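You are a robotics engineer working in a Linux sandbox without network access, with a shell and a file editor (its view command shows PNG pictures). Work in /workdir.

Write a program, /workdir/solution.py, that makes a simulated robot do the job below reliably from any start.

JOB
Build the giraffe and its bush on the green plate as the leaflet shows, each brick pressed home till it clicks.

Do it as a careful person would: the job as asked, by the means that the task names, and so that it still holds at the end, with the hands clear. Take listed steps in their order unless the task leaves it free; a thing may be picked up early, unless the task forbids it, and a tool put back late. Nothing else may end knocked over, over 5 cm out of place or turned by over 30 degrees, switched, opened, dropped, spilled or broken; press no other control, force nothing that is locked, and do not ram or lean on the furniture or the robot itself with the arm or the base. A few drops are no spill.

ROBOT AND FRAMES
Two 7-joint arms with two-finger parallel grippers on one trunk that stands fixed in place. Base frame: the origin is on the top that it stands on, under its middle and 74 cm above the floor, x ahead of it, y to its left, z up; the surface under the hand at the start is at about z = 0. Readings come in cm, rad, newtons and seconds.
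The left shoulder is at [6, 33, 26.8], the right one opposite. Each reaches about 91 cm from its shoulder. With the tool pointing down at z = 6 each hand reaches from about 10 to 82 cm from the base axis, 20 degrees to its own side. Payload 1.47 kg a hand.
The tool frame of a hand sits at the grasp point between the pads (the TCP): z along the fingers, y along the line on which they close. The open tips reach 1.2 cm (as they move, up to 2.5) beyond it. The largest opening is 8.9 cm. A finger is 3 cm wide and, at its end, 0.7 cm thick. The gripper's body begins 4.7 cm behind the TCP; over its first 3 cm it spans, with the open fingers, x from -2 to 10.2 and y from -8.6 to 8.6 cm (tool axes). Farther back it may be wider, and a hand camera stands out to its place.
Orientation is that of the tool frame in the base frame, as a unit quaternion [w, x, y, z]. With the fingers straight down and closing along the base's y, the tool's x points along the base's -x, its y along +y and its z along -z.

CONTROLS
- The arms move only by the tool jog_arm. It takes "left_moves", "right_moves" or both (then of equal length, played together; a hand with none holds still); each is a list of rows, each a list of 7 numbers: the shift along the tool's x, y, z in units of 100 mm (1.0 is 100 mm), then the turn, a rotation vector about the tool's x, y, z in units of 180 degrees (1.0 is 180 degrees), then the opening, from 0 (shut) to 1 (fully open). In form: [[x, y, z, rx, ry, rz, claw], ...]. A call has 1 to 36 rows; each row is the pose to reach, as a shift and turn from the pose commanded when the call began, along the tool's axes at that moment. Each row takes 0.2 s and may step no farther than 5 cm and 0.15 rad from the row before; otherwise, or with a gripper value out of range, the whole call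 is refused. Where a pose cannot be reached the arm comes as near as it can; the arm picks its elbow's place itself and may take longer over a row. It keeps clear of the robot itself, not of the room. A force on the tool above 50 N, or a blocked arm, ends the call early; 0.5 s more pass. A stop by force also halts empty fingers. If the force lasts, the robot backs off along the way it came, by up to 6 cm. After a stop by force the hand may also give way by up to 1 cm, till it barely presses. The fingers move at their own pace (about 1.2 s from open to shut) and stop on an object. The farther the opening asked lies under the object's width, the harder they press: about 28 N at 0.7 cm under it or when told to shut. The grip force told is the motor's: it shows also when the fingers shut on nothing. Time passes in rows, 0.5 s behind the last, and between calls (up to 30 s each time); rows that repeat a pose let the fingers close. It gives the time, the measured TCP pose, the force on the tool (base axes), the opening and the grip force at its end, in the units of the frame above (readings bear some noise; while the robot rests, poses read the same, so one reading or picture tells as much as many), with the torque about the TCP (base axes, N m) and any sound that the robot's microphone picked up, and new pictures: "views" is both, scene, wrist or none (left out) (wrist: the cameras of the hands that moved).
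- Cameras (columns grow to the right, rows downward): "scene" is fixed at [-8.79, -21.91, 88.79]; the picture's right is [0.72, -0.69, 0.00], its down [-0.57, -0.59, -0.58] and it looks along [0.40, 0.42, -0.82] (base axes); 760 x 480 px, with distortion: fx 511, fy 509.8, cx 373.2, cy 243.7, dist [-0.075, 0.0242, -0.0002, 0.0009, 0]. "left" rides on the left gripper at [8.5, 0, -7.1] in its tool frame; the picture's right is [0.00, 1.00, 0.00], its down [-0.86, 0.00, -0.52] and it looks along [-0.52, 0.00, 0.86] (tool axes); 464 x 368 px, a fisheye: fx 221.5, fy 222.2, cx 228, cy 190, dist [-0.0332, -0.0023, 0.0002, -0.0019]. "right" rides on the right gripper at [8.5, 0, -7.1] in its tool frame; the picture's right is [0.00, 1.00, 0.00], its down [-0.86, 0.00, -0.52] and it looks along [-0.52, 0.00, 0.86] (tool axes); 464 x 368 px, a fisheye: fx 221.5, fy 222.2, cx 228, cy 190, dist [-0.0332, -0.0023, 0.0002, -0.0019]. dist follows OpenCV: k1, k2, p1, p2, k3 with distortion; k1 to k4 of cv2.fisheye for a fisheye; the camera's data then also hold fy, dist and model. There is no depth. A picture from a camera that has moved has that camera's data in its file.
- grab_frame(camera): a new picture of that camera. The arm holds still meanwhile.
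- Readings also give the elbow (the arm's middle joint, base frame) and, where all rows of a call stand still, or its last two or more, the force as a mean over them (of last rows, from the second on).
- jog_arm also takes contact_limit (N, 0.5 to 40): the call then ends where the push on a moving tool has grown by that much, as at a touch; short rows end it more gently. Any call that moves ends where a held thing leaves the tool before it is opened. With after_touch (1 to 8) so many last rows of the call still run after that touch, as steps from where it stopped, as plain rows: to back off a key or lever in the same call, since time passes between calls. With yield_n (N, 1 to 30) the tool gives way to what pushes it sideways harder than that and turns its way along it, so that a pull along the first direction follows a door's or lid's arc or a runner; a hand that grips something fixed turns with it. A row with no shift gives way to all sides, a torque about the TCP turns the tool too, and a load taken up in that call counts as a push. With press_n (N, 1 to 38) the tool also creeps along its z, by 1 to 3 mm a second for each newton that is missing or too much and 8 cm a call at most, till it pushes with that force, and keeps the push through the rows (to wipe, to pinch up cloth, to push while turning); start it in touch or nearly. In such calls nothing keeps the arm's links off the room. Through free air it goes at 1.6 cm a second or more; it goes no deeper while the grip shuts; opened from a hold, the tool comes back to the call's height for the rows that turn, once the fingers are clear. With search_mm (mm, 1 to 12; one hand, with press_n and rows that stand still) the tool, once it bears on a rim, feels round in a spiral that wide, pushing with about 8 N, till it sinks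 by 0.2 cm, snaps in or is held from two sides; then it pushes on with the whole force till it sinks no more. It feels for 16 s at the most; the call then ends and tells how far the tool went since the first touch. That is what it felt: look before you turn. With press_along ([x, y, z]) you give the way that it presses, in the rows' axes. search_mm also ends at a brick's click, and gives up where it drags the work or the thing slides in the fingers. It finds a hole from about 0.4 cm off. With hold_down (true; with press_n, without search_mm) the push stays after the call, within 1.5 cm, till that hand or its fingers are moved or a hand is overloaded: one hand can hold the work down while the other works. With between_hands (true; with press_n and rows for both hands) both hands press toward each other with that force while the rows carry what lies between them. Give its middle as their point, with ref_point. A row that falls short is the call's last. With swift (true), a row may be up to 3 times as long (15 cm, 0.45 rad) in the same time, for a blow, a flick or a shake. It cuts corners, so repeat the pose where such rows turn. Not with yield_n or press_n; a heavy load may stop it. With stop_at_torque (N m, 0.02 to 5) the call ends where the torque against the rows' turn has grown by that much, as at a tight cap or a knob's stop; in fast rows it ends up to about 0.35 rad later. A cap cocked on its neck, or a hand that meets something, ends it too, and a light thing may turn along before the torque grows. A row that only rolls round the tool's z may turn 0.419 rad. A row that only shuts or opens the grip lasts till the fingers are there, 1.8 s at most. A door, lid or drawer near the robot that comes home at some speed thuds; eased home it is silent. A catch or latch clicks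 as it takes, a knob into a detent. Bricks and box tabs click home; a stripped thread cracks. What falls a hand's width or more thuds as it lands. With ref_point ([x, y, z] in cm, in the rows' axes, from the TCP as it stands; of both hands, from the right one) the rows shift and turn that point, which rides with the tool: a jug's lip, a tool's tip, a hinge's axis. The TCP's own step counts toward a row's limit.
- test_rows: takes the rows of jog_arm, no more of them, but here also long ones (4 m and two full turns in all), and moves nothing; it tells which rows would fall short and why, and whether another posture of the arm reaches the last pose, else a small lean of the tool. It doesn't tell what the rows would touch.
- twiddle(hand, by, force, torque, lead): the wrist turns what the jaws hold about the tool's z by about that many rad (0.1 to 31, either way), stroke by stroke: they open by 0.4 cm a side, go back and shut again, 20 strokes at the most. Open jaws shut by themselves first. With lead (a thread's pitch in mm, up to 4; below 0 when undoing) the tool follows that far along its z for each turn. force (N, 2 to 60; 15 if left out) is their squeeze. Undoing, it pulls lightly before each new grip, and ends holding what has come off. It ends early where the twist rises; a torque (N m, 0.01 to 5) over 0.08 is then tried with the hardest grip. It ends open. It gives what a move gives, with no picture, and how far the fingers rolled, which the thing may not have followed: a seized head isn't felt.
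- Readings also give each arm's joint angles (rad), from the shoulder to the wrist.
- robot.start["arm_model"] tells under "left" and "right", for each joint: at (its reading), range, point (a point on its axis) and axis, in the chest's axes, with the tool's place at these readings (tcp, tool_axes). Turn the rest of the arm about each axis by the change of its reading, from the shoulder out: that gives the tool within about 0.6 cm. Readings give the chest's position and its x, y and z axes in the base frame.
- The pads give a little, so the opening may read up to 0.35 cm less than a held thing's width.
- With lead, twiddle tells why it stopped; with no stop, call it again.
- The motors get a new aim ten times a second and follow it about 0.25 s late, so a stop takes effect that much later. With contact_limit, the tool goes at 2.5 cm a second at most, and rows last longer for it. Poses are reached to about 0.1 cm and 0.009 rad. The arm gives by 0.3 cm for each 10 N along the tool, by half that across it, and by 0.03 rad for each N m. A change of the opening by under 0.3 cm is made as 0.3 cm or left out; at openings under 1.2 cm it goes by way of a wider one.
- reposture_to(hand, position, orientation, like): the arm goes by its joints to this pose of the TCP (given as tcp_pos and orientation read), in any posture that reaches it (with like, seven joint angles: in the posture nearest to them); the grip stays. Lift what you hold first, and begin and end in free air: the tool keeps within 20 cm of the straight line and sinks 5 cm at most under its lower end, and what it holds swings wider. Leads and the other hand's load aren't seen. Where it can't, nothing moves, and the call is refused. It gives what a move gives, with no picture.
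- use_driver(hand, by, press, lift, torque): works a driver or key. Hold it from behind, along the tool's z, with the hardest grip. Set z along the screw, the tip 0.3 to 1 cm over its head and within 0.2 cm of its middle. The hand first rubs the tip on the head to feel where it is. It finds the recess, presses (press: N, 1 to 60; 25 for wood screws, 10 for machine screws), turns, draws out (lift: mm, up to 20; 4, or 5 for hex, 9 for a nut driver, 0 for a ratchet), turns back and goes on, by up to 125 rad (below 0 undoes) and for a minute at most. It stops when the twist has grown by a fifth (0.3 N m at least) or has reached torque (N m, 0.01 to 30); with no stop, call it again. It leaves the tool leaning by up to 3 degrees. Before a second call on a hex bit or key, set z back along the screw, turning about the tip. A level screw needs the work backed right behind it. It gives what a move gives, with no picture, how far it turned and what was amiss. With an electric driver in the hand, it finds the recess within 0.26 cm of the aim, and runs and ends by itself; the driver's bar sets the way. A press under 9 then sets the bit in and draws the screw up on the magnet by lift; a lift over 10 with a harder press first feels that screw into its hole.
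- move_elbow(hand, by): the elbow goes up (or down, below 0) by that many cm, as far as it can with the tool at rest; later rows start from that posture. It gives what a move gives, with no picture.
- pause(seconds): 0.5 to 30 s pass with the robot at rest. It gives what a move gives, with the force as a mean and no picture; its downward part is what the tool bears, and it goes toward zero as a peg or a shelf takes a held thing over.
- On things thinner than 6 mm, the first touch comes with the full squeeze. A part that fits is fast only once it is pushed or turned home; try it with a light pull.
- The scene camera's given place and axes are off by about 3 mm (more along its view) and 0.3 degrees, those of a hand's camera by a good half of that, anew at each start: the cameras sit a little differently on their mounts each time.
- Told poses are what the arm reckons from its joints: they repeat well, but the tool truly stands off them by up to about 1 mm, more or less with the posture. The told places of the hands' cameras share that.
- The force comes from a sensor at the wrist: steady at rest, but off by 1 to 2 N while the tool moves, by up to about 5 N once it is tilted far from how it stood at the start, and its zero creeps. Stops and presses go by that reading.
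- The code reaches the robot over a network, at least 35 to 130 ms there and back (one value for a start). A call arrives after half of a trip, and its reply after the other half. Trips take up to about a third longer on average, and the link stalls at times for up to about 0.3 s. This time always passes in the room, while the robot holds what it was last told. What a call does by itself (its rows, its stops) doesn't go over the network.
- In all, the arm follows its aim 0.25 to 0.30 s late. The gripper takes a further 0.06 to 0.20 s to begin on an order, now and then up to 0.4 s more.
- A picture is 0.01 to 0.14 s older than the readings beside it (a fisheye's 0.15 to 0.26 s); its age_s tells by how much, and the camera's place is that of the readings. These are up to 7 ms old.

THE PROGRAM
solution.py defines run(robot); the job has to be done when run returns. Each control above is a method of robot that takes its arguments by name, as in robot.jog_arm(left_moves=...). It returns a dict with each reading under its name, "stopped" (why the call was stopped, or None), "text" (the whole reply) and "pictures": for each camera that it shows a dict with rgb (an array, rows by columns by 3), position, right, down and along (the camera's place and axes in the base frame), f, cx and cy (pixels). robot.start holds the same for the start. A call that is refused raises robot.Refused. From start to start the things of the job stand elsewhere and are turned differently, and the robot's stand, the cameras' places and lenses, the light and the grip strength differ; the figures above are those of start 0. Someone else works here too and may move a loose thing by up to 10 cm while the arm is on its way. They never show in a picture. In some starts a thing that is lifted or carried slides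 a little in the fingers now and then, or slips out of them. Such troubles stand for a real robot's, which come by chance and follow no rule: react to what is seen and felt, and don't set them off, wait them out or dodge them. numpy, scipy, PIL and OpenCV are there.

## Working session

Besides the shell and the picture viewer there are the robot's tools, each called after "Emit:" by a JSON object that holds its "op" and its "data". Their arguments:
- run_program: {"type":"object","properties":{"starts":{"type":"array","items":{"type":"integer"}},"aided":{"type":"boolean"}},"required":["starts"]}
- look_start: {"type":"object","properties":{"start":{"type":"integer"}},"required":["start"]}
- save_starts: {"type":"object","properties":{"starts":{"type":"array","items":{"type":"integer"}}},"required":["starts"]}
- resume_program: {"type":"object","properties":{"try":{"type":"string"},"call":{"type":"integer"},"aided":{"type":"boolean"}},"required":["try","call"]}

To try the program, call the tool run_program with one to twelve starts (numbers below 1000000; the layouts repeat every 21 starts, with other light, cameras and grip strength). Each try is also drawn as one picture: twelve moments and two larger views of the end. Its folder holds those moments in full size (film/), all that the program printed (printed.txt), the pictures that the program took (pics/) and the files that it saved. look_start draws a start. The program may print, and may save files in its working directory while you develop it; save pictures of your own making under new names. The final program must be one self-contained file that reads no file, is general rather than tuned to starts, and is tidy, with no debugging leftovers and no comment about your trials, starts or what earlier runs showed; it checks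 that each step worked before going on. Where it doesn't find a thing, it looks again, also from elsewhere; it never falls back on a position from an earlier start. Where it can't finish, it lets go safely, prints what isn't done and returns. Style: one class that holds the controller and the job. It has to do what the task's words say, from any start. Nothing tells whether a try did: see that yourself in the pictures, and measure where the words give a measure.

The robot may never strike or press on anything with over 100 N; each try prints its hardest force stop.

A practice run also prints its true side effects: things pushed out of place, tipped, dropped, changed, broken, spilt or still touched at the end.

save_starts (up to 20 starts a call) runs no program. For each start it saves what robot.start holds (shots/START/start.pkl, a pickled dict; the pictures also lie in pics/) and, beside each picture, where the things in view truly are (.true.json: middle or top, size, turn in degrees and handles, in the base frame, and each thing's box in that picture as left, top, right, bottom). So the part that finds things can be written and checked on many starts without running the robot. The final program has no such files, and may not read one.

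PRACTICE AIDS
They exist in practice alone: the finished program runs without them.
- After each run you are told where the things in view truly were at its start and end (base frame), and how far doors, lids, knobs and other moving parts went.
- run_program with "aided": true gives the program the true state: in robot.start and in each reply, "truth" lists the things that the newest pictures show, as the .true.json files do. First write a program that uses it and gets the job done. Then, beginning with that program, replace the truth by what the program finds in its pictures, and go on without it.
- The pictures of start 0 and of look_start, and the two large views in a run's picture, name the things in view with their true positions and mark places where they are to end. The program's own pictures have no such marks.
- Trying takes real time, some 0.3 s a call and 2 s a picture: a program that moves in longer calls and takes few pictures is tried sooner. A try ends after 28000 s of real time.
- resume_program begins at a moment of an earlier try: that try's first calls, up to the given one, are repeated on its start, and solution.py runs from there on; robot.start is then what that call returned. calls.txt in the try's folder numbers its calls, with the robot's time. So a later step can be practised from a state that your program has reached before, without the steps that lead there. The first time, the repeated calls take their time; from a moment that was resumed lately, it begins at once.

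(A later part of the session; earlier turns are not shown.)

View /workdir/v/a.png

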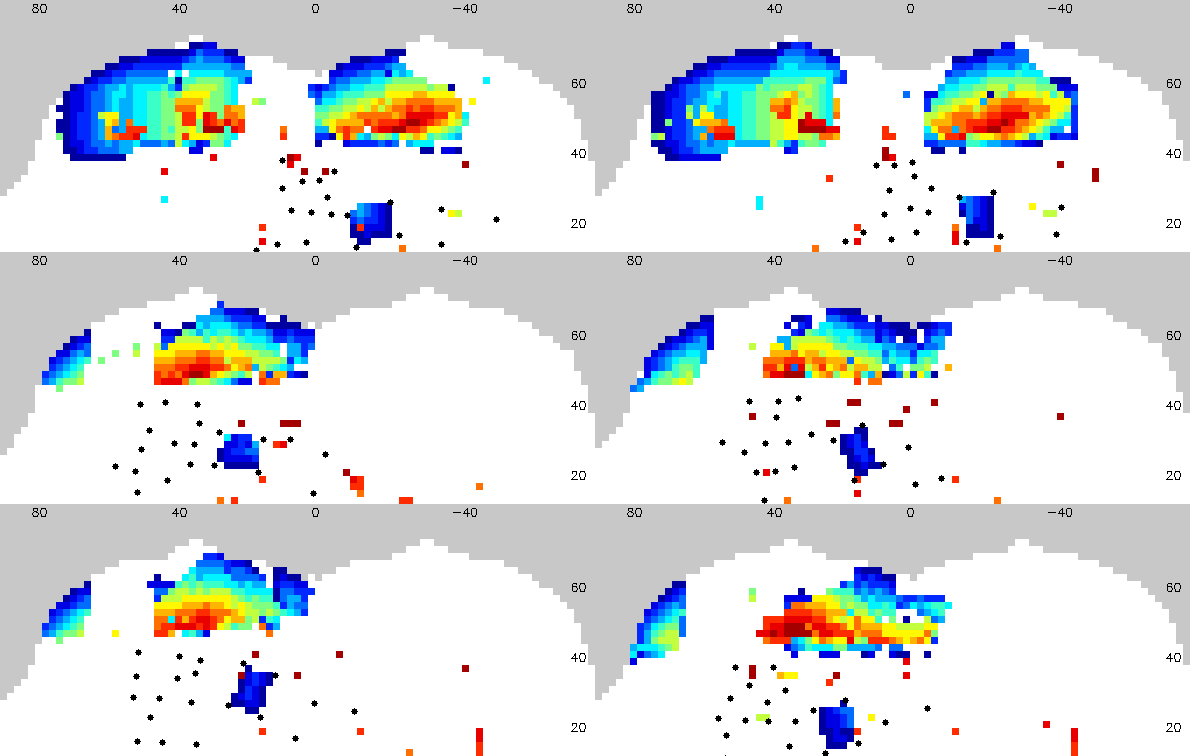

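```bash
cd /workdir; ls; wc -l src/*; cat mk.sh; cat src/00_head.py src/10_geom.py
```

```text
dev_tail.py
devlib.py
e1.py
e10.py
e2.py
e3.py
e4.py
e5.py
e6.py
e7.py
e8.py
e9.py
ed.py
endv.py
final.py
geo.py
h.py
leaf.pkl
leafall.py
leafv.py
lst.py
mk.sh
mos.py
mos2.py
o0.txt
o1.txt
p1.py
p2.py
p3.py
p4.py
p5.py
p6.py
p7.py
pics
plotlay.py
runs
shots
solution.py
src
src_v1
src_v2
src_v3
src_v4
src_v5
start0
t1.py
t10.py
t10d.py
t11.py
t12.py
t13.py
t14.py
t15.py
t16.py
t17.py
t18.py
t19.py
t2.py
t20.py
t21.py
t22.py
t3.py
t4.py
t5.py
t6.py
t7.py
t8.py
t9.py
tb.py
tc.py
tl.py
tl2.py
tl3.py
tn.py
tn2.py
truthlib.py
ts.py
tt.py
tv.sh
tv3.py
tv4.py
tw.py
tx.py
v
    94 src/00_head.py
   128 src/10_geom.py
    87 src/15_view.py
   109 src/20_fit.py
   344 src/30_find.py
   195 src/40_motion.py
   238 src/50_plan.py
   548 src/60_job.py
  1743 total
cat src/[0-7]*.py > final.py
if [ "$1" = final ]; then cp final.py solution.py; else cat final.py dev_tail.py > solution.py; fi
python -c "import solution" && wc -l final.py
"""Builds the brick giraffe and its bush on the green plate.

Lengths are in cm, angles in rad, and a pose is a 4 x 4 matrix. A brick's frame
lies in the middle of its underside, z through the studs, x along its length
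(downhill on a sloped brick).
"""
from itertools import chain, islice, product
from types import SimpleNamespace as Record

import cv2
import numpy as np
from scipy.spatial.transform import Rotation

PITCH, LAYER, PLATE = 1.6, 1.92, 0.64
STUD_HEIGHT, STUD_RADIUS, STUD_BORE = 0.44, 0.47, 0.30
PLAY, LIP, WALL = 0.015, 0.5, 0.28

# Studs along, studs across, form.
SHAPES = {
    "plate": (8, 6, "box"), "2x2": (2, 2, "box"), "2x3": (3, 2, "box"), "2x6": (6, 2, "box"),
    "2x2 slope": (2, 2, "slope"), "2x3 slope": (3, 2, "slope"),
    "2x2 round": (2, 2, "round"), "1x1 round": (1, 1, "round"),
}
KINDS = {
    "green": ["plate"], "lime": ["2x2 round"], "orange": ["2x2"], "brown": ["2x2", "1x1 round"],
    "yellow": ["2x2", "2x2 slope", "2x3", "2x3 slope", "2x6"],
}

# The leaflet's steps in their order: colour, kind, middle on the plate (in studs), layer, quarter turns.
STEPS = [
    ("lime", "2x2 round", 0, -2, 0, 0), ("brown", "2x2", -2, 1, 0, 0), ("brown", "2x2", 2, 1, 0, 0),
    ("yellow", "2x2", -2, 1, 1, 0), ("yellow", "2x2", 2, 1, 1, 0),
    ("yellow", "2x6", 0, 1, 2, 0),
    ("yellow", "2x2 slope", -2, 1, 3, 2), ("orange", "2x2", 0, 1, 3, 0), ("yellow", "2x2", 2, 1, 3, 0),
    ("yellow", "2x2 slope", 0, 1, 4, 2), ("orange", "2x2", 2, 1, 4, 0),
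    ("yellow", "2x2", 2, 1, 5, 0), ("orange", "2x2", 2, 1, 6, 0),
    ("yellow", "2x3", 2.5, 1, 7, 0),
    ("yellow", "2x3 slope", 2.5, 1, 8, 0),
    ("brown", "1x1 round", 1.5, 0.5, 9, 0), ("brown", "1x1 round", 1.5, 1.5, 9, 0),
]
LEAFLET_WIDTH, LEAFLET_DEPTH, LEAFLET_RIDGE, LEAFLET_HEIGHT = 42.0, 19.3, 14.4, 26.5

SHOULDERS = {"left": np.array([6.0, 33.0, 0.0]), "right": np.array([6.0, -33.0, 0.0])}
SIDES = {"left": 1, "right": -1}
FULL_GAP, MAX_TWIST, PAD = 8.89, 2.85, 1.6
SURVEY_HEIGHT, PICK_HOVER, PLACE_HOVER, PLACE_NEAR = 32.0, 6.5, 4.2, 0.75
SURVEY_RADII = (36.0, 29.0, 44.0)
ARM_LEAN = 0.4  # how far the arm gives outward for each cm that it gives upward
HELD_OFFSET = (0.055, -0.01, 0)  # how much nearer to the camera a held brick is than its outline makes it seem
ON_STUDS = 0.37  # how high over its seat the tool stays while the brick stands on top of the studs
TRAVEL = 0.33  # how far it sinks from there at the least, on its way home
DRAG_FORCE, FIRM_FORCE, HELD_FORCE, TAMP_FORCES = 6.0, 15.0, 25.0, (30.0, 40.0)
RUB = 0.1 * np.array([(0, 0), (1, 0), (1, 1), (0, 0), (-1, -1), (-1, 0), (0, 0), (1, -1), (0, -1), (0, 0),
                      (0, 1), (-1, 1), (0, 0), (0, 0)])
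SEARCH = 0.15 * np.array([(0, 0), (-1, 0.3), (0.8, 0), (-0.3, 1), (-0.3, -1), (-1.5, 0.7), (-1.5, -0.7), (1.3, 0.7),
                          (1.3, -0.7), (-2.3, 0)])
PITCH_RANGE = np.radians([-33, 57])  # how far the fingers can lean with their tips on the table
# Ways to take a brick that is awkward to get at: the fingers' pitch and their shift along the brick.
LEANS = list(product(np.radians([0, -15, 20, -25, -33, 35, 47, 57]), (0, 0.45, -0.45, 0.9, -0.9, 1.35, -1.35)))
ASKEW = (0, -0.35, 0.35, -0.7, 0.7, -2.75, 2.75)  # twists at which the fingers may turn a brick square as they shut
# Ways to put the finger tips on a thing to slide it: twist, pitch and roll.
DRAG_LEANS = [(twist, pitch, 0) for twist in (0, 1.0, -1.0) for pitch in (0, -0.3, -0.55)] + [
    (side * twist, 0, side * roll) for side in (1, -1) for twist in (1.57, 1.25, 1.9) for roll in (0.65, 0.75, 0.85)]
MAX_SETBACKS = 8  # in a row, with no brick built between them


class GiraffeBuilder:
    def __init__(self, robot):
        self.robot, self.reply = robot, robot.start
        self.nudges = [self.pose(nudge[:3], nudge[3:]) for nudge in 1e-4 * np.eye(6)]
        self.shapes = {name: self.make_shape(name) for name in SHAPES}
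        self.slots = [Record(colour=colour, shape=self.shapes[name],
                             place=self.pose([x * PITCH, y * PITCH, PLATE + layer * LAYER], [0, 0, turns * np.pi / 2]))
                      for colour, name, x, y, layer, turns in STEPS]
        self.mounts = {}  # each hand camera's pose in its tool frame
        self.table_tints = {}  # how the table looks to each of them
        self.aims = {hand: self.tool(hand) for hand in SIDES}  # the tool poses last asked for
        self.gaps = {hand: FULL_GAP for hand in SIDES}  # the openings last asked for
        self.clicks = 0  # how many were heard since the held brick came over its slot
        self.bias = {hand: np.zeros(2) for hand in SIDES}  # how far from where they were seen the studs were felt
        self.rest = np.zeros(3)  # the force that the working hand last read in free air
        self.hand = "left"  # the hand at work; the other one is parked
        self.held = None  # the brick in that hand, with its pose in the tool frame
        self.plate = None  # the plate's pose
        self.failed = []  # hands and tool poses that were tried in vain
        self.built = []  # the slots that are filled
        self.bricks = []  # the loose bricks
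        self.handled = None  # the colour and kind of the brick that the fingers last went for
        self.upset = {}  # where bricks of a colour and kind may have fallen or tipped over
        self.visited = []  # doubtful places that had a closer look since a brick was last touched
        self.surveys = 0
        self.leaflet = None  # the pose of the middle of its front edge, x pointing behind it
        self.table = np.zeros((0, 2))  # places where things were found, so that there is table between them

    # ---------------------------------------------------------------- geometry

    @staticmethod
    def pose(place=(0, 0, 0), turn=(0, 0, 0)):
        """The pose with that origin and that rotation vector."""
        pose = np.eye(4)
        pose[:3, :3] = cv2.Rodrigues(np.array(turn, float))[0]
        pose[:3, 3] = place
        return pose

    @staticmethod
    def carry(pose, points):
        """Points of a pose's frame, in the frame around it."""
        return np.asarray(points) @ pose[:3, :3].T + pose[:3, 3]

    @staticmethod
    def within(pose, points):
        """Points of the frame around a pose, in the pose's frame."""
        return (np.asarray(points) - pose[:3, 3]) @ pose[:3, :3]

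    @staticmethod
    def wrap(angle):
        return (angle + np.pi) % (2 * np.pi) - np.pi

    @staticmethod
    def yaw(pose):
        return np.arctan2(pose[1, 0], pose[0, 0])

    def spun(self, pose, angle):
        """A pose turned about its own z."""
        return pose @ self.pose(turn=[0, 0, angle])

    def raised(self, tool, height):
        """A tool pose drawn up, and back where the fingers lean."""
        return self.pose(height * np.r_[-tool[:2, 2], 1]) @ tool

    def flat(self, pose):
        """A pose set level on the table."""
        return self.pose([*pose[:2, 3], 0], [0, 0, self.yaw(pose)])

    @staticmethod
    def between(start, goal):
        """The shift and the rotation vector from one pose to another, in the first one's axes."""
        change = np.linalg.inv(start) @ goal
        return change[:3, 3], Rotation.from_matrix(change[:3, :3]).as_rotvec()

    @staticmethod
    def line(a, b, weight=1.0, step=0.2):
        """Edge samples (point, tangent, weight) along a line, short of its ends."""
        a, b = np.array(a, float), np.array(b, float)
        length = np.linalg.norm(b - a)
        along = np.linspace(0.14, length - 0.14, max(2, int(length / step)))[:, None]
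        tangent = (b - a) / length
        return np.hstack([a + along * tangent, np.tile([*tangent, weight], (len(along), 1))])

    @staticmethod
    def ring(middle, radius, count, weight=1.0):
        """Edge samples round a level circle."""
        angle = (np.arange(count) + 0.5) * 2 * np.pi / count
        cos, sin, zero = np.cos(angle), np.sin(angle), np.zeros(count)
        return np.c_[middle + radius * np.c_[cos, sin, zero], -sin, cos, zero, zero + weight]

    def cylinder(self, radius, top, weight=1.0):
        """The edges, corners and bounding planes of an upright cylinder."""
        edges = np.vstack([self.ring([0, 0, z], radius, int(30.7 * radius), weight) for z in (0, top)])
        planes = [[*normal, radius] for normal in self.ring([0, 0, 0], 1, 32)[:, :3]] + [[0, 0, 1, top], [0, 0, -1, 0]]
        return Record(form="round", half=np.array([radius] * 2), top=top, studs=np.zeros((0, 3)), edges=edges,
                      corners=edges[:, :3], planes=np.array(planes), hollow=self.ring([0, 0, 0], radius - WALL, 24))

    def prism(self, x, y, top, form):
        """The same for a plain or a sloped block."""
        profile = [(-x, 0), (x, 0), (x, top), (-x, top)]
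        if form == "slope":
            profile[2:3] = [(x, LIP), (PITCH - PLAY - x, top)]
        edges, planes = [], [[0, 1, 0, y], [0, -1, 0, y]]
        for (ax, az), (bx, bz) in zip(profile, profile[1:] + profile[:1]):
            edges += [self.line((ax, side, az), (bx, side, bz)) for side in (-y, y)]
            edges.append(self.line((ax, -y, az), (ax, y, az)))
            normal = np.array([bz - az, 0, ax - bx]) / np.hypot(bz - az, ax - bx)
            planes.append([*normal, normal @ (ax, 0, az)])
        inner = np.array([[1, 1, 0], [-1, 1, 0], [-1, -1, 0], [1, -1, 0]]) * [x - WALL, y - WALL, 0]
        return Record(form=form, half=np.array([x, y]), top=top, edges=np.vstack(edges), planes=np.array(planes),
                      corners=np.array([(px, side, pz) for px, pz in profile for side in (-y, y)]),
                      hollow=np.vstack([self.line(inner[i - 1], inner[i]) for i in range(4)]))

    def make_shape(self, name):
        """One kind of brick as it stands upright, with the ways in which it can lie after a fall."""
        long, wide, form = SHAPES[name]
        x, y = long * PITCH / 2 - PLAY, wide * PITCH / 2 - PLAY
        top = PLATE if name == "plate" else LAYER
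        shape = self.cylinder(x, top) if form == "round" else self.prism(x, y, top, form)
        shape.name, shape.kind, shape.twins = name, shape, 1 if form == "slope" else 4 if long == wide else 2
        shape.studs = np.array([[(i - (long - 1) / 2) * PITCH, (j - (wide - 1) / 2) * PITCH, top + STUD_HEIGHT]
                                for i in range(1 if form == "slope" else long) for j in range(wide)])
        rims = np.vstack([self.ring(stud, STUD_RADIUS, 10)[:, :3] for stud in shape.studs])
        waist = [self.ring([0, 0, share * top], x, 16)[:, :3] for share in (0.25, 0.5, 0.75) if form == "round"]
        shape.outline = np.vstack([shape.corners, rims])
        shape.skin = np.vstack([shape.corners, rims[::2], shape.edges[::2, :3], *waist])
        shape.edges = np.vstack([shape.edges] + [self.ring(stud, STUD_BORE, 10, 0.3) for stud in shape.studs])
        shape.ups = np.array([[0.0, 0, 1]])
        downs = [(0, 0, -1), (0, 0, 1), (1, 0, 0)] + [(0, 1, 0)] * (long > wide) + [(1, 1, 0)] * (name == "2x2 round")
        if form == "slope":
            downs[1:] = (-1, 0, 0), (0, 1, 0), (0, -1, 0), (top + STUD_HEIGHT - LIP, 0, x - shape.studs[0, 0] - STUD_RADIUS)
        shape.fallen = [self.lay(shape, np.array(down) / np.linalg.norm(down)) for down in downs]
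        return shape

    def lay(self, shape, down):
        """A shape as it lies when that direction of its own points down; x runs the way its studs point.

        Its ups are the directions of which one has to be turned upward next, to get it on its feet.
        """
        on_side = abs(down[2]) < 1
        ahead = [0, 0, 1] - down[2] * down if on_side else np.array([1.0, 0, 0])
        ahead /= np.linalg.norm(ahead)
        lie = np.eye(4)
        lie[:3, :3] = ahead, np.cross(ahead, down), -down
        outline = self.carry(lie, shape.outline)
        low, high = outline.min(0), outline.max(0)
        lie[:3, 3] = -np.r_[(low + high)[:2] / 2, low[2]]
        ups = lie[None, :3, 2]
        if down[2] == 1 or (on_side and high[1] - low[1] > FULL_GAP):
            ups = np.array([[0, 1, 0], [0, -1, 0], [1, 0, 0], [-1, 0, 0]])
        body = Record(**{**vars(shape), "edges": np.vstack([shape.edges, shape.hollow]), "studs": np.zeros((0, 3))})
        stud = self.cylinder(STUD_RADIUS, STUD_HEIGHT, 0.4)
        return Record(name=shape.name, kind=shape, form="box" if on_side and shape.form == "round" else shape.form,
                      lie=lie, ups=ups, half=(high - low)[:2] / 2, top=high[2] - low[2], twins=1 if on_side else shape.twins,
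                      parts=[(body, lie)] + [(stud, lie @ self.pose(top - [0, 0, STUD_HEIGHT])) for top in shape.studs],
                      **{key: self.carry(lie, getattr(shape, key)) for key in ("corners", "outline", "skin")})
```

```bash
cd /workdir; cat src/15_view.py src/20_fit.py
```

```text
    # -------------------------------------------------- gripper and hand camera

    @staticmethod
    def tip(gap):
        """How far the finger tips reach beyond the TCP at this opening."""
        return np.sqrt(5.5 ** 2 - (gap / 2 - 0.9) ** 2) - 3.0

    def gripper_boxes(self, gap):
        """Low and high corners, in the tool frame, of boxes round the fingers and then the body."""
        tip, inner = self.tip(gap), gap / 2
        finger = np.array([[[-1.6, inner, tip - 2.0], [1.6, inner + 0.75, tip]],
                           [[-1.6, inner, -4.7], [1.6, inner + 1.35, tip - 0.45]],
                           [[-1.9, inner, -4.7], [1.9, inner + 2.0, tip - 3.9]],
                           [[-1.9, inner, -4.7], [1.9, min(inner + 4.3, 8.6), tip - 5.0]]])
        span = min(max(inner + 4.3, 6.4), 8.6)
        body = [[[-2.2, -span, -8.0], [2.2, span, -4.7]], [[0, -3.5, -11.0], [11.0, 3.5, -4.7]],
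                [[-5.0, -6.0, -32.0], [5.0, 6.0, -7.7]]]
        return np.vstack([finger, np.sort(finger * [1, -1, 1], axis=1), body])

    @staticmethod
    def box_corners(boxes):
        return np.array([list(product(*box.T)) for box in boxes])

    def finger_edges(self, gap):
        """The outline of the finger ends as the hand's camera sees it."""
        tip, edges = self.tip(gap) - 0.21, []
        for side in (-1, 1):
            pad, back = side * (gap / 2 + 0.02), side * (gap / 2 + 0.7)
            edges += [self.line((-1.46, pad, tip - 0.3), (-1.46, pad, tip - 2.4)),
                      self.line((-1.1, pad, tip), (1.0, pad, tip)),
                      self.line((1.6, back, tip - 0.2), (1.6, back, tip - 1.6)),
                      self.line((1.58, pad + side * 0.08, tip - 0.1), (1.58, back - side * 0.1, tip - 0.1), 2, 0.12)]
        return np.vstack(edges)

    @staticmethod
    def told_tool(reply, hand):
        """The tool's pose in a reply."""
        w, x, y, z = reply[hand + "_orientation"]
        tool = np.eye(4)
        tool[:3, :3], tool[:3, 3] = Rotation.from_quat([x, y, z, w]).as_matrix(), reply[hand + "_tcp_pos"]
        return tool

    def make_view(self, reply, hand):
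        """A hand camera's picture with its geometry and the part of it that the gripper leaves clear."""
        picture, tool = reply["pictures"][hand], self.told_tool(reply, hand)
        if hand not in self.mounts:
            axes = Rotation.from_matrix(np.c_[picture["right"], picture["down"], picture["along"]])
            self.mounts[hand] = np.linalg.inv(tool) @ self.pose(picture["position"], axes.as_rotvec())
        rgb = np.asarray(picture["rgb"], np.float32)
        view = Record(tool=tool, eye=tool @ self.mounts[hand], gap=reply[hand + "_finger_gap"], clock=reply["clock"],
                      smooth=cv2.GaussianBlur(rgb, (0, 0), 0.6), dist=np.array(picture["dist"]),
                      focal=np.array([picture["f"], picture["fy"]]), centre=np.array([picture["cx"], picture["cy"]]))
        covered = np.ones(rgb.shape[:2], np.uint8)
        cv2.circle(covered, tuple(np.int32(view.centre)), int(view.focal[0]), 0, -1)
        covered[:2] = covered[int(self.project(view, self.carry(tool, [1.9, 0, -4.4]))[1]):] = 1
        for corners in self.box_corners(self.gripper_boxes(view.gap)[:8]):
            self.paint(covered, self.project(view, self.carry(tool, corners)))
        view.clear = 1 - cv2.dilate(covered, np.ones((3, 3), np.uint8))
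        red, green, blue = np.moveaxis(np.log(view.smooth + 6), 2, 0)
        view.tint = np.dstack([green - red, blue - green, red])
        if hand in self.table_tints:
            view.colours = self.sort_colours(view, self.table_tints[hand])
        soft = np.log(view.smooth + 25)
        view.relief = np.linalg.norm(soft - cv2.medianBlur(soft, 5), axis=2) + 1e-4
        return view

    @staticmethod
    def paint(mask, pixels, value=1):
        """Fills the convex hull of these pixels."""
        cv2.fillConvexPoly(mask, cv2.convexHull(np.int32(np.round(pixels * 16))), value, cv2.LINE_8, 4)
        return mask

    def calibrate(self, hand, replies):
        """Learns where a camera sits, from the fingers in its pictures, and what tint it gives the table between the arms."""
        table = np.array(list(product(range(12, 36), range(-28, 29), [0])))
        fits, tints = [], []
        for view in (self.make_view(reply, hand) for reply in replies):
            pixels, edges = self.project(view, table), self.finger_edges(view.gap)
            near = np.linalg.norm(table - view.eye[:3, 3], axis=1) < 1.4 * view.eye[2, 3] + 5
            tints.append(self.sample(view.tint, pixels[near & (self.sample(view.clear, pixels) > 0.5)]))
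            for depth in (-0.5, 0, 0.5):
                fit = self.fit(view, view.tool @ self.pose([0, 0, depth]), lambda pose: edges,
                               [0.5] * 3 + [1e-4] * 3, (8, 6, 4, 2.5, 1.5, 1.5))
                fits.append((fit.score, self.within(view.tool, fit.pose[:3, 3])))
        best = max(score for score, _ in fits)
        self.mounts[hand][:3, 3] -= np.median([shift for score, shift in fits if score > best - 0.1], axis=0)
        self.table_tints[hand] = np.median(np.vstack(tints), axis=0)
    # ------------------------------------------------- fitting models to edges

    def project(self, view, points):
        """Where points of the base frame lie in a hand camera's picture."""
        seen = self.within(view.eye, points)
        aside = np.hypot(seen[..., 0], seen[..., 1]) + 1e-9
        angle = np.minimum(np.arctan2(aside, seen[..., 2]), 1.5)
        radius = angle * np.polyval([*view.dist[::-1], 1], angle ** 2)
        return seen[..., :2] * (radius / aside)[..., None] * view.focal + view.centre

    def back_project(self, view, pixels, height):
        """Where the rays of these pixels meet a level plane."""
        flat = (np.asarray(pixels, float) - view.centre) / view.focal
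        radius = np.linalg.norm(flat, axis=-1, keepdims=True) + 1e-9
        angle = radius
        for _ in range(6):
            angle = radius / np.polyval([*view.dist[::-1], 1], np.minimum(angle, 1.4) ** 2)
        ray = np.concatenate([flat / radius * np.sin(angle), np.cos(angle)], -1) @ view.eye[:3, :3].T
        return view.eye[:3, 3] + ray * (height - view.eye[2, 3]) / np.minimum(ray[..., 2:], -1e-3)

    @staticmethod
    def sample(image, pixels, mode=cv2.INTER_NEAREST):
        """An image's values at pixels given in an array of any shape; zero outside."""
        flat = pixels.reshape(-1, 2).astype(np.float32)
        grid = np.vstack([flat, np.zeros((1024 - len(flat) % 1024, 2), np.float32)]).reshape(-1, 1024, 2)
        values = cv2.remap(image, grid, None, mode).reshape(-1, *image.shape[2:])
        return values[:len(flat)].reshape(pixels.shape[:-1] + image.shape[2:])

    def hidden(self, view, points, shape, pose):
        """Which points a brick hides from the camera."""
        start = self.within(pose, points)
        way = self.within(pose, view.eye[:3, 3]) - start
        room = shape.planes[:, 3] - 0.012 - start @ shape.planes[:, :3].T
        rate = way @ shape.planes[:, :3].T + 1e-12
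        enter = np.where(rate < 0, room / rate, 0).max(1)
        leave = np.where(rate > 0, room / rate, 1).min(1)
        hidden = np.maximum(enter, 0) < leave
        for share in (0.02, 0.5, 0.95):
            along = (shape.top + share * STUD_HEIGHT - start[:, 2]) / (way[:, 2] + 1e-12)
            crossing = start[:, :2] + along[:, None] * way[:, :2]
            apart = np.linalg.norm(crossing[:, None] - shape.studs[:, :2], axis=2).min(1, initial=9)
            hidden |= (along > 0) & (along < 1) & (apart < STUD_RADIUS + 0.05)
        return hidden

    def visible_edges(self, view, pose, parts, others, clear):
        """The edge samples of parts (shape, pose within pose) that the view shows."""
        found = []
        for shape, place in parts:
            edges = shape.edges
            if shape.form == "round":
                eye = self.within(pose @ place, view.eye[:3, 3])
                spread = np.arccos(min(1, shape.half[0] / (np.hypot(*eye[:2]) + 1e-9)))
                for angle in np.arctan2(eye[1], eye[0]) + np.array([-spread, spread]):
                    foot = shape.half[0] * np.array([np.cos(angle), np.sin(angle), 0])
                    edges = np.vstack([edges, self.line(foot, foot + [0, 0, shape.top], edges[0, 6])])
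            found.append(np.c_[self.carry(place, edges[:, :3]), edges[:, 3:6] @ place[:3, :3].T, edges[:, 6]])
        edges = np.vstack(found)
        edges = edges[self.sample(clear, self.project(view, self.carry(pose, edges[:, :3]))) > 0]
        for shape, place in [(shape, pose @ place) for shape, place in parts] + list(others):
            edges = edges[~self.hidden(view, self.carry(pose, edges[:, :3]), shape, place)]
        return edges

    def match_edges(self, view, pose, edges, reach):
        """For each sample: pixels to the nearest edge, its strength, and how the pose moves the sample."""
        pixels = self.project(view, self.carry(pose, edges[:, :3]))
        along = self.project(view, self.carry(pose, edges[:, :3] + 0.01 * edges[:, 3:6])) - pixels
        scale = np.linalg.norm(along, axis=1, keepdims=True) + 1e-9
        along /= scale
        across = along[:, ::-1] * [1, -1]
        steps = np.arange(-reach - 1, reach + 1.1, 0.5)
        probes = pixels[:, None] + steps[:, None] * across[:, None]
        profile = sum(self.sample(view.smooth, probes + shift * along[:, None], cv2.INTER_CUBIC)
                      for shift in (-0.7, 0, 0.7)) / 3
        slope = np.linalg.norm(profile[:, 2:] - profile[:, :-2], axis=2)
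        before, here, after = slope[:, :-2], slope[:, 1:-1], slope[:, 2:]
        steps = steps[2:-2]
        merit = (here > before) * (here >= after) * here / (here + 25) / (1 + (steps / reach) ** 2)
        best = np.arange(len(edges)), merit.argmax(1)
        bend = np.minimum(before[best] - 2 * here[best] + after[best], -1e-6)
        miss = steps[best[1]] + np.clip(0.25 * (before[best] - after[best]) / bend, -0.25, 0.25)
        strength = (merit[best] > 0) * here[best] ** 2 / (here[best] ** 2 + 36)
        moves = np.stack([((self.project(view, self.carry(pose @ nudge, edges[:, :3])) - pixels) * across).sum(1)
                          for nudge in self.nudges], 1) / 1e-4
        return miss, strength, np.minimum(1, scale[:, 0] / 0.06), moves

    def fit(self, view, guess, edges_at, spread, reaches=(4, 2.5, 1.5, 1.5)):
        """Moves a model from guess onto the picture's edges.

        spread tells how far it may be off along and about its own axes. Gives the pose,
        the share of its edges that were found and the number of samples in sight.
        """
        stiffness = np.diag(1 / np.square(spread))
        change, pose, score, edges = np.zeros(6), guess, 0.0, []
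        for reach in reaches:
            edges = edges_at(pose)
            if len(edges) < 12:
                return Record(pose=guess, score=0.0, count=0)
            miss, strength, size, moves = self.match_edges(view, pose, edges, reach)
            worth = edges[:, 6] * size
            step = np.zeros(6)
            for width in reach * np.array([0.8, 0.5, 0.3, 0.25]):
                weight = worth * strength / (1 + ((miss - moves @ step) / width) ** 2) ** 2
                step = np.linalg.solve(moves.T @ (moves * weight[:, None]) + stiffness,
                                       moves.T @ (weight * miss) - stiffness @ change)
            change += step
            pose = guess @ self.pose(change[:3], change[3:])
            score = np.average(strength * np.exp(-((miss - moves @ step) / 0.7) ** 2), weights=worth)
        return Record(pose=pose, score=score, count=len(edges))
```

```bash
cd /workdir; cat src/30_find.py
```

```text
    # ---------------------------------------------------------- finding things

    def sort_colours(self, view, table):
        """A mask for each colour, judged against the table, whose tint in this picture is near to the given one."""
        pixels = np.argwhere(view.clear[::4, ::4] > 0)[:, ::-1] * 4
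        ground = self.back_project(view, pixels, 0)
        near = (np.linalg.norm(ground - view.eye[:3, 3], axis=1) < 1.4 * view.eye[2, 3] + 5) & (ground[:, 0] > 0)
        samples = self.sample(view.tint, pixels[near])
        for _ in range(2):
            alike = (np.abs(samples - table) < [0.1, 0.13, 0.8]).all(1)
            table = np.median(samples[alike], axis=0) if alike.any() else table
        greener, bluer, lighter = np.moveaxis(view.tint - table, 2, 0)
        reddish = greener < np.maximum(0.32 * bluer - 0.14, -0.4)
        masks = {"green": greener > np.maximum(0.28 - 0.4 * bluer, 0.27),
                 "brown": (lighter < -0.42) & (greener < -0.07) & (greener > -0.45) & (bluer > -0.3 + 0.3 * lighter),
                 "pale": (bluer > 0.14) & (greener > 0.06) & (lighter > -0.7),
                 "table": (np.abs(greener) < 0.08) & (np.abs(bluer) < 0.17) & (lighter > -0.9)}
        masks["brown"] &= reddish | (bluer > -0.25)
        masks["lime"] = (greener > 0.11) & (bluer < -0.03) & ~masks["green"]
        masks["orange"] = reddish & ~masks["brown"] & (lighter > -0.9)
        masks["yellow"] = (bluer < -0.27) & (greener < 0.04) & ~reddish
        return {name: mask.astype(np.uint8) & view.clear for name, mask in masks.items()}

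    def silhouette(self, view, shape, pose):
        return self.paint(np.zeros_like(view.clear), self.project(view, self.carry(pose, shape.outline)))

    @staticmethod
    def hull(pixels):
        """The convex hull of pixels, its area and its middle."""
        hull = cv2.convexHull(np.float32(pixels))
        moments = cv2.moments(hull)
        area = moments["m00"] + 1e-6
        return hull, area, np.array([moments["m10"], moments["m01"]]) / area

    @staticmethod
    def disc(radius):
        return cv2.getStructuringElement(cv2.MORPH_ELLIPSE, (2 * radius + 1,) * 2)

    def blobs(self, mask):
        """The hulls of the patches in a mask."""
        mask = cv2.morphologyEx(cv2.morphologyEx(mask, cv2.MORPH_CLOSE, self.disc(1)), cv2.MORPH_OPEN, self.disc(1))
        hulls = map(self.hull, cv2.findContours(mask, cv2.RETR_EXTERNAL, cv2.CHAIN_APPROX_SIMPLE)[0])
        return [patch for patch in hulls if patch[1] >= 16]

    def patches(self, view, colour):
        """The hulls of the patches of one colour that have table around them."""
        for patch in self.blobs(view.colours[colour]):
            around = self.fringe(self.paint(np.zeros_like(view.clear), patch[0])) & (view.clear > 0)
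            if view.colours["table"][around].sum() > 0.3 * around.sum():
                yield patch

    def fringe(self, mask):
        return cv2.dilate(mask, self.disc(5)) > cv2.dilate(mask, self.disc(2))

    def guesses(self, view, patch, shape, floor=0.0):
        """Poses of a shape on a level floor whose silhouette is most like the patch, with the likeness."""
        hull, area, middle = patch
        height, found = floor + shape.top / 2, []
        place = self.back_project(view, middle, height)
        step = np.radians(3 if shape.half.max() > 4 else 7.5)
        for turn in [0] if shape.form == "round" else np.arange(0, 2 * np.pi / shape.twins - 0.01, step):
            pose = self.pose([*place[:2], floor], [0, 0, turn])
            outline, size, centre = self.hull(self.project(view, self.carry(pose, shape.outline)))
            pose[:3, 3] += place - self.back_project(view, centre, height)
            shared = cv2.intersectConvexConvex(hull, np.float32(outline + (middle - centre)))[0]
            found.append((shared / (area + size - shared), pose))
        if shape is self.shapes["2x2 round"] and found[0][0] > 0.45:
            return [(found[0][0], self.spun(found[0][1], turn * np.pi / 10)) for turn in range(5)]
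        return [guess for i, guess in enumerate(found)
                if guess[0] >= max(found[i - 1][0], found[(i + 1) % len(found)][0], 0.45)]

    def fit_on_table(self, view, guess, parts, reaches):
        """Fits parts that stand together on the table."""
        spread = [0.7, 0.7, 0.004 * view.eye[2, 3], 2e-3, 2e-3, 0.2 if len(parts[0][0].studs) > 1 else 1e-4]
        return self.fit(view, guess, lambda pose: self.visible_edges(view, pose, parts, [], view.clear), spread, reaches)

    def stud_score(self, view, shape, pose):
        """From 0 to 1: whether studs show where this brick has them and a slope looks plain."""
        if shape.form == "round":
            return 1.0
        spots = shape.studs[:, None] + np.vstack([self.ring([0, 0, 0], r, 8)[:, :3] for r in (0.15, 0.35)])
        studs = np.sort(self.sample(view.relief, self.project(view, self.carry(pose, spots))).mean(1))
        if shape.form == "box":
            return min(1.0, studs[:len(studs) // 2].mean() / studs[len(studs) // 2:].mean() / 0.65)
        x, y = shape.half
        face = np.linspace([PITCH - x, 0, LAYER], [x, 0, LIP], 9)[2:-2, None] + np.linspace(
            [0, 0.5 - y, 0], [0, y - 0.5, 0], 9)
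        face = face.reshape(-1, 3)[~self.hidden(view, self.carry(pose, face.reshape(-1, 3)), shape, pose)]
        if len(face) < 10:
            return 0.8
        plain = self.sample(view.relief, self.project(view, self.carry(pose, face))).mean()
        return np.clip((1 - plain / studs.mean()) / 0.55, 0, 1)

    def sighting(self, view, colour, shape, guess):
        """A brick fitted from a guess, with its merit as an account of the picture."""
        fit = self.fit_on_table(view, guess, [(shape, np.eye(4))], (4, 2.5, 1.5, 1.5))
        inside = self.silhouette(view, shape, fit.pose)
        around, own = self.fringe(inside), view.colours[colour] > 0
        inside, merit = inside > 0, 0.0
        if fit.score > 0.38 and view.clear[inside].mean() > 0.85 and own[inside].mean() > 0.15:
            bleached = ~own & (view.smooth[..., 0] > np.percentile(view.smooth[..., 0][around], 40))
            merit = (fit.score + own[inside].mean() + 0.75 * bleached[inside].mean() + 0.04 * shape.half[0]
                     - (own | (view.clear == 0))[around].mean() + 0.3 * self.stud_score(view, shape, fit.pose))
        return Record(colour=colour, shape=shape, pose=self.flat(fit.pose), merit=merit, seen=1, trusted=True,
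                      range=self.range(view, fit.pose), clock=view.clock)

    @staticmethod
    def range(view, pose):
        return np.linalg.norm(pose[:3, 3] - view.eye[:3, 3])

    def overlap(self, one, other):
        """Whether two loose bricks would share their room."""
        for a, b in ((one, other), (other, one)):
            core = np.vstack([b.shape.corners * [0.5, 0.5, 0], [0, 0, 0]]) + [0, 0, b.shape.top / 2]
            apart = np.abs(self.within(a.pose, self.carry(b.pose, core)) - [0, 0, a.shape.top / 2])
            if (apart < np.r_[a.shape.half + 0.2, a.shape.top / 2 + 0.4]).all(1).any():
                return True
        return False

    def in_sight(self, view, shape, pose):
        """The share of a thing's outline that lies in the clear part of a view."""
        return self.sample(view.clear, self.project(view, self.carry(pose, shape.outline))).mean()

    def without(self, view, parts):
        """A view with these parts (shape, pose) blanked out."""
        covered = np.zeros_like(view.clear)
        for shape, pose in parts:
            covered |= self.silhouette(view, shape, pose)
        clear = view.clear & (1 - cv2.dilate(covered, self.disc(3)))
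        colours = {name: mask & clear for name, mask in view.colours.items()}
        return Record(**{**vars(view), "clear": clear, "colours": colours})

    def is_on_table(self, pose):
        """Whether a loose thing can stand there."""
        if self.leaflet is not None:
            behind, aside, _ = self.within(self.leaflet, pose[:3, 3])
            if behind > 0 and abs(aside) < LEAFLET_WIDTH / 2:
                return False
        return pose[0, 3] > -8 and min(np.hypot(*(pose[:3, 3] - foot)[:2]) for foot in SHOULDERS.values()) > 6.5

    def forget(self, bricks):
        self.bricks = [brick for brick in self.bricks if not any(brick is gone for gone in bricks)]

    def second_guesses(self, view, old):
        """New sightings of a known brick: as it was, and as any brick with the same footprint."""
        turns = 4 if old.shape.half[0] == old.shape.half[1] else 2
        for shape in (self.shapes[name] for name in KINDS[old.colour]):
            if (shape.half == old.shape.half).all():
                for turn in range(turns // shape.twins):
                    new = self.sighting(view, old.colour, shape, self.spun(old.pose, turn * 2 * np.pi / turns))
                    new.merit += 0.05 * (shape is old.shape and turn == 0)
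                    yield new

    def outdoes(self, view, new, old):
        """Whether a new sighting is to be believed rather than an older one at its place."""
        if not new.trusted:
            return not old.trusted and new.merit - old.merit > 0.03 * (new.range - old.range) - 0.1
        close = new.range < 21 and self.in_sight(view, old.shape, old.pose) > 0.85
        return new.range < max(old.range + 6, 25) and (new.shape is old.shape or close or new.merit > old.merit)

    def floors(self, view, pixel):
        """The heights of the table and of those studs of the model on which a thing seen at this pixel may rest."""
        floors = {0.0}
        for shape, pose in self.standing():
            height = pose[2, 3] + shape.top + STUD_HEIGHT
            place = self.within(pose, self.back_project(view, pixel, height + 1.0))
            outside = (np.abs(place[:2]) - shape.half).max()
            if outside < 0.8:
                floors.add(round(height, 2))
            if outside < -1.5:
                floors.discard(0.0)
        return floors

    def sink(self, shape, pose):
        """How far a brick at that pose can sink till it rests on the table or the model."""
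        points = self.carry(pose, shape.skin)
        heights = [points[:, 2]]
        for part, place in self.standing():
            local = self.within(place, points)
            over = (np.abs(local[:, :2]) < part.half - 0.5).all(1) & (local[:, 2] > -1.0)
            heights.append(local[over, 2] - part.top - 0.75 * STUD_HEIGHT)
        return np.concatenate(heights).min()

    def stray_sighting(self, view, colour, shape, guess, known, others):
        """A fallen brick fitted from a guess; known masks what other bricks of its colour account for."""
        fit = self.fit(view, guess, lambda pose: self.visible_edges(view, pose, shape.parts, others, view.clear),
                       [0.7, 0.7, 0.25, 0.12, 0.12, 0.25], (7, 4, 2.5, 1.5, 1.5))
        body, *studs = (self.paint(np.zeros_like(known), self.project(view, self.carry(fit.pose @ place, part.corners)))
                        for part, place in shape.parts)
        inside, own = body + sum(studs) > 0, view.colours[colour] > 0
        rim = cv2.dilate(np.uint8(inside), self.disc(4)) > cv2.dilate(np.uint8(inside), self.disc(1))
        if fit.score < 0.3 or view.clear[rim].mean() < 0.8 or (own & (known == 0))[inside].mean() < 0.15:
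            return None
        hollow, frame = np.zeros_like(known), fit.pose @ shape.lie
        if self.within(frame, view.eye[:3, 3])[2] < 0:
            self.paint(hollow, self.project(view, self.carry(frame, shape.kind.hollow[:, :3])))
        light = view.smooth.max(2)
        dark = light < 0.55 * np.percentile(light[inside], 75)
        tilt, sink = np.arccos(min(1.0, fit.pose[2, 2])), self.sink(shape, fit.pose)
        merit = (0.6 + fit.score + (own | (hollow > 0))[inside].mean() - (dark != (hollow > 0))[inside].mean()
                 - (1.5 * (own & (known == 0)) + (view.clear == 0))[rim].mean()
                 - 0.15 * tilt - 0.12 * abs(sink) + 0.03 * shape.lie[2, 2])
        ray = fit.pose[:3, 3] - view.eye[:3, 3]
        pose = self.pose(-ray * sink / ray[2]) @ fit.pose
        if shape is shape.kind.fallen[0] and tilt < 0.12 and pose[2, 3] < 0.3:
            shape, pose = shape.kind, self.flat(pose)
        return Record(colour=colour, shape=shape, pose=pose, merit=merit, seen=1, trusted=False,
                      range=self.range(view, pose), clock=view.clock)

    def tilted(self, shape, pose, turn):
        """A pose tilted about the shape's middle and raised so that it stays over its floor."""
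        middle = self.pose([0, 0, shape.top / 2])
        tilted = pose @ middle @ self.pose(turn=turn) @ np.linalg.inv(middle)
        return self.pose([0, 0, 0.5 * (pose[2, 3] - self.carry(tilted, shape.outline)[:, 2].min())]) @ tilted

    def stray_sightings(self, view, colour):
        """The best account of each patch of a colour that neither the model nor a trusted brick explains."""
        settled = [brick for brick in self.bricks if brick.trusted]
        others = self.standing() + [(brick.shape, brick.pose) for brick in settled]
        known = np.zeros_like(view.clear)
        for (shape, pose), own in zip(others, ["green"] + [thing.colour for thing in self.built + settled]):
            if own == colour:
                known |= cv2.dilate(self.silhouette(view, shape, pose), self.disc(2))
        shapes = [shape for name in KINDS[colour]
                  for shape in self.shapes[name].fallen[:None if (colour, name) in self.upset else 1]]
        for patch in self.blobs(view.colours[colour] & (1 - known)):
            floors = self.floors(view, patch[2])
            place = self.pose(self.back_project(view, patch[2], max(floors) + 1))
            if self.range(view, place) > max(1.42 * view.eye[2, 3] + 2, 25) or not self.is_on_table(place):
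                continue
            guesses = sorted(((like, shape, pose) for shape, floor in product(shapes, floors)
                              for like, pose in self.guesses(view, patch, shape, floor)), key=lambda guess: -guess[0])
            guesses = [(shape, pose) for like, shape, pose in guesses[:20] if like > guesses[0][0] - 0.2]
            near, found = [(shape, pose) for shape, pose in others if np.hypot(*(pose - place)[:2, 3]) < 12], []
            for turn in [(0, 0, 0), (0.4, 0, 0), (-0.4, 0, 0), (0, 0.4, 0), (0, -0.4, 0)]:
                found += filter(None, (self.stray_sighting(view, colour, shape, self.tilted(shape, pose, turn), known, near)
                                       for shape, pose in guesses))
                if self.range(view, place) > 25 or not found or any(brick.merit > 1.9 for brick in found):
                    break
            yield from sorted(found, key=lambda brick: -brick.merit)[:1]

    def upright_sightings(self, view, colour):
        """Sightings of bricks that stand on the table, for each patch of a colour."""
        for patch in self.patches(view, colour):
            if np.linalg.norm(self.back_project(view, patch[2], 1) - view.eye[:3, 3]) < 1.42 * view.eye[2, 3] + 2:
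                guesses = sorted(((like, name, pose) for name in KINDS[colour]
                                  for like, pose in self.guesses(view, patch, self.shapes[name])),
                                 key=lambda guess: -guess[0])
                yield from (self.sighting(view, colour, self.shapes[name], pose)
                            for like, name, pose in guesses[:6] if like > guesses[0][0] - 0.17)

    def note_bricks(self, view):
        """Brings the list of loose bricks up to date with what a view shows well."""
        table, upset, found = self.without(view, self.standing()), {colour for colour, _ in self.upset}, []
        for old in self.bricks:
            distance, scene = self.range(view, old.pose), table if old.trusted else view
            if distance < max(1.42 * view.eye[2, 3] + 2, 25) and self.in_sight(scene, old.shape, old.pose) > 0.85:
                if scene.colours[old.colour][self.silhouette(view, old.shape, old.pose) > 0].mean() < 0.06:
                    self.forget([old])
                elif old.trusted and distance < max(old.range + 6, 25):
                    again = list(self.second_guesses(table, old))
                    old.trusted = old.colour not in upset or any(new.merit > 1.3 for new in again)
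                    found += again
        for colour in ("yellow", "orange", "brown", "lime"):
            found += self.stray_sightings(view, colour) if colour in upset else self.upright_sightings(table, colour)
        taken = []
        for new in sorted(found, key=lambda brick: -brick.merit - brick.trusted):
            if new.merit > 1.3 and self.is_on_table(new.pose) and not any(self.overlap(new, other) for other in taken):
                taken.append(new)
                rivals = [old for old in self.bricks if self.overlap(new, old)]
                for old in rivals:
                    old.seen = new.seen = max(new.seen, old.seen + 1)
                    if not old.trusted and np.linalg.norm((new.pose - old.pose)[:3, 3]) < 1.0:
                        old.clock = view.clock
                if all(self.outdoes(table, new, old) for old in rivals):
                    self.forget(rivals)
                    self.bricks.append(new)

    def model(self):
        """The plate and what is built on it, as (shape, pose on the plate)."""
        return [(self.shapes["plate"], np.eye(4))] + [(slot.shape, slot.place) for slot in self.built]

    def standing(self, steps=None):
        """The model's parts as (shape, pose): as it is, or after so many steps."""
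        parts = [(self.shapes["plate"], np.eye(4))] + [(slot.shape, slot.place) for slot in self.slots]
        count = 1 + (len(self.built) if steps is None else steps)
        return [] if self.plate is None else [(shape, self.plate @ place) for shape, place in parts[:count]]

    def model_fit(self, view, guess, reaches):
        """The model fitted from a guess; green outside its plate counts against it."""
        fit = self.fit_on_table(view, guess, self.model(), reaches)
        plate = self.silhouette(view, self.shapes["plate"], fit.pose)
        green = view.colours["green"] > 0
        inside = (green & (plate > 0)).sum()
        if fit.count < 60 or inside < 0.12 * (plate & view.clear).sum():
            fit.score = 0.0
        fit.score -= (green & (cv2.dilate(plate, self.disc(12)) > cv2.dilate(plate, self.disc(2)))).sum() / (inside + 1)
        return fit

    def find_model(self, view):
        """The best fit of the model in a view, where it was or wherever green shows; None if there is none."""
        wide = (10, 7, 4, 2.5, 1.5, 1.5)
        fits = [] if self.plate is None else [self.model_fit(view, self.plate, wide[2:])]
        if not fits or fits[0].score < 0.58:
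            guesses = [] if self.plate is None else [self.plate]
            for patch in self.patches(view, "green"):
                for _, pose in sorted(self.guesses(view, patch, self.shapes["plate"]), key=lambda g: -g[0])[:2]:
                    guesses += [pose, self.spun(pose, np.pi)] if self.built else [pose]
            fits += [self.model_fit(view, guess, wide) for guess in guesses if self.is_on_table(guess)]
        best = max(fits, key=lambda fit: fit.score, default=None)
        if best is None or best.score < 0.45 - 0.005 * len(self.built):
            return None
        if not self.built and self.plate is not None and best.pose[:2, 0] @ self.plate[:2, 0] < 0:
            best.pose = self.spun(best.pose, np.pi)
        return best

    def find_leaflet(self, views):
        """The pose of the leaflet's front edge: printed paper behind it, table before it and at its ends."""
        cell = 0.5
        x, y = np.meshgrid(np.arange(15, 85, cell), np.arange(-80, 80, cell), indexing="ij")
        ground = np.dstack([x, y, 0 * x])
        paper, ink, table, seen = (np.zeros(x.shape, np.float32) for _ in range(4))
        for view in views:
            pixels = self.project(view, ground)
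            near = np.linalg.norm(ground - view.eye[:3, 3], axis=2) < 70
            paper += near * self.sample(view.colours["pale"], pixels)
            ink += near * self.sample(view.colours["yellow"], pixels)
            table += near * self.sample(view.colours["table"], pixels)
            seen += near * self.sample(view.clear, pixels)
        printed = cv2.blur(np.float32((ink > 0.1 * seen) & (paper > 0.1 * seen)), (25, 25)) > 0.01
        evidence = np.where(table > 0.3 * seen, -1, printed * paper / np.maximum(seen, 1)).astype(np.float32)
        span = np.arange(-27, 27.1, cell)
        around = np.dstack([*np.meshgrid(span, span, indexing="ij"), np.zeros((len(span),) * 2)])
        best = (300, None)
        for turn in np.radians(np.arange(-40, 41, 2)):
            behind, aside, _ = np.moveaxis(self.within(self.pose(turn=[0, 0, turn]), around), 2, 0)
            inner = (behind > 0) & (np.abs(aside) < LEAFLET_WIDTH / 2)
            band = (np.abs(behind) < 3) & (np.abs(aside) < LEAFLET_WIDTH / 2 + 4)
            match = cv2.filter2D(evidence, -1, np.float32(band * (2 * inner - 1)), borderType=cv2.BORDER_CONSTANT)
            match -= 0.5 * cv2.filter2D(np.maximum(-evidence, 0), -1, np.float32(band), borderType=cv2.BORDER_CONSTANT)
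            if match.max() > best[0]:
                best = (match.max(), self.pose(ground.reshape(-1, 3)[match.argmax()], [0, 0, turn]))
        return best[1]
```

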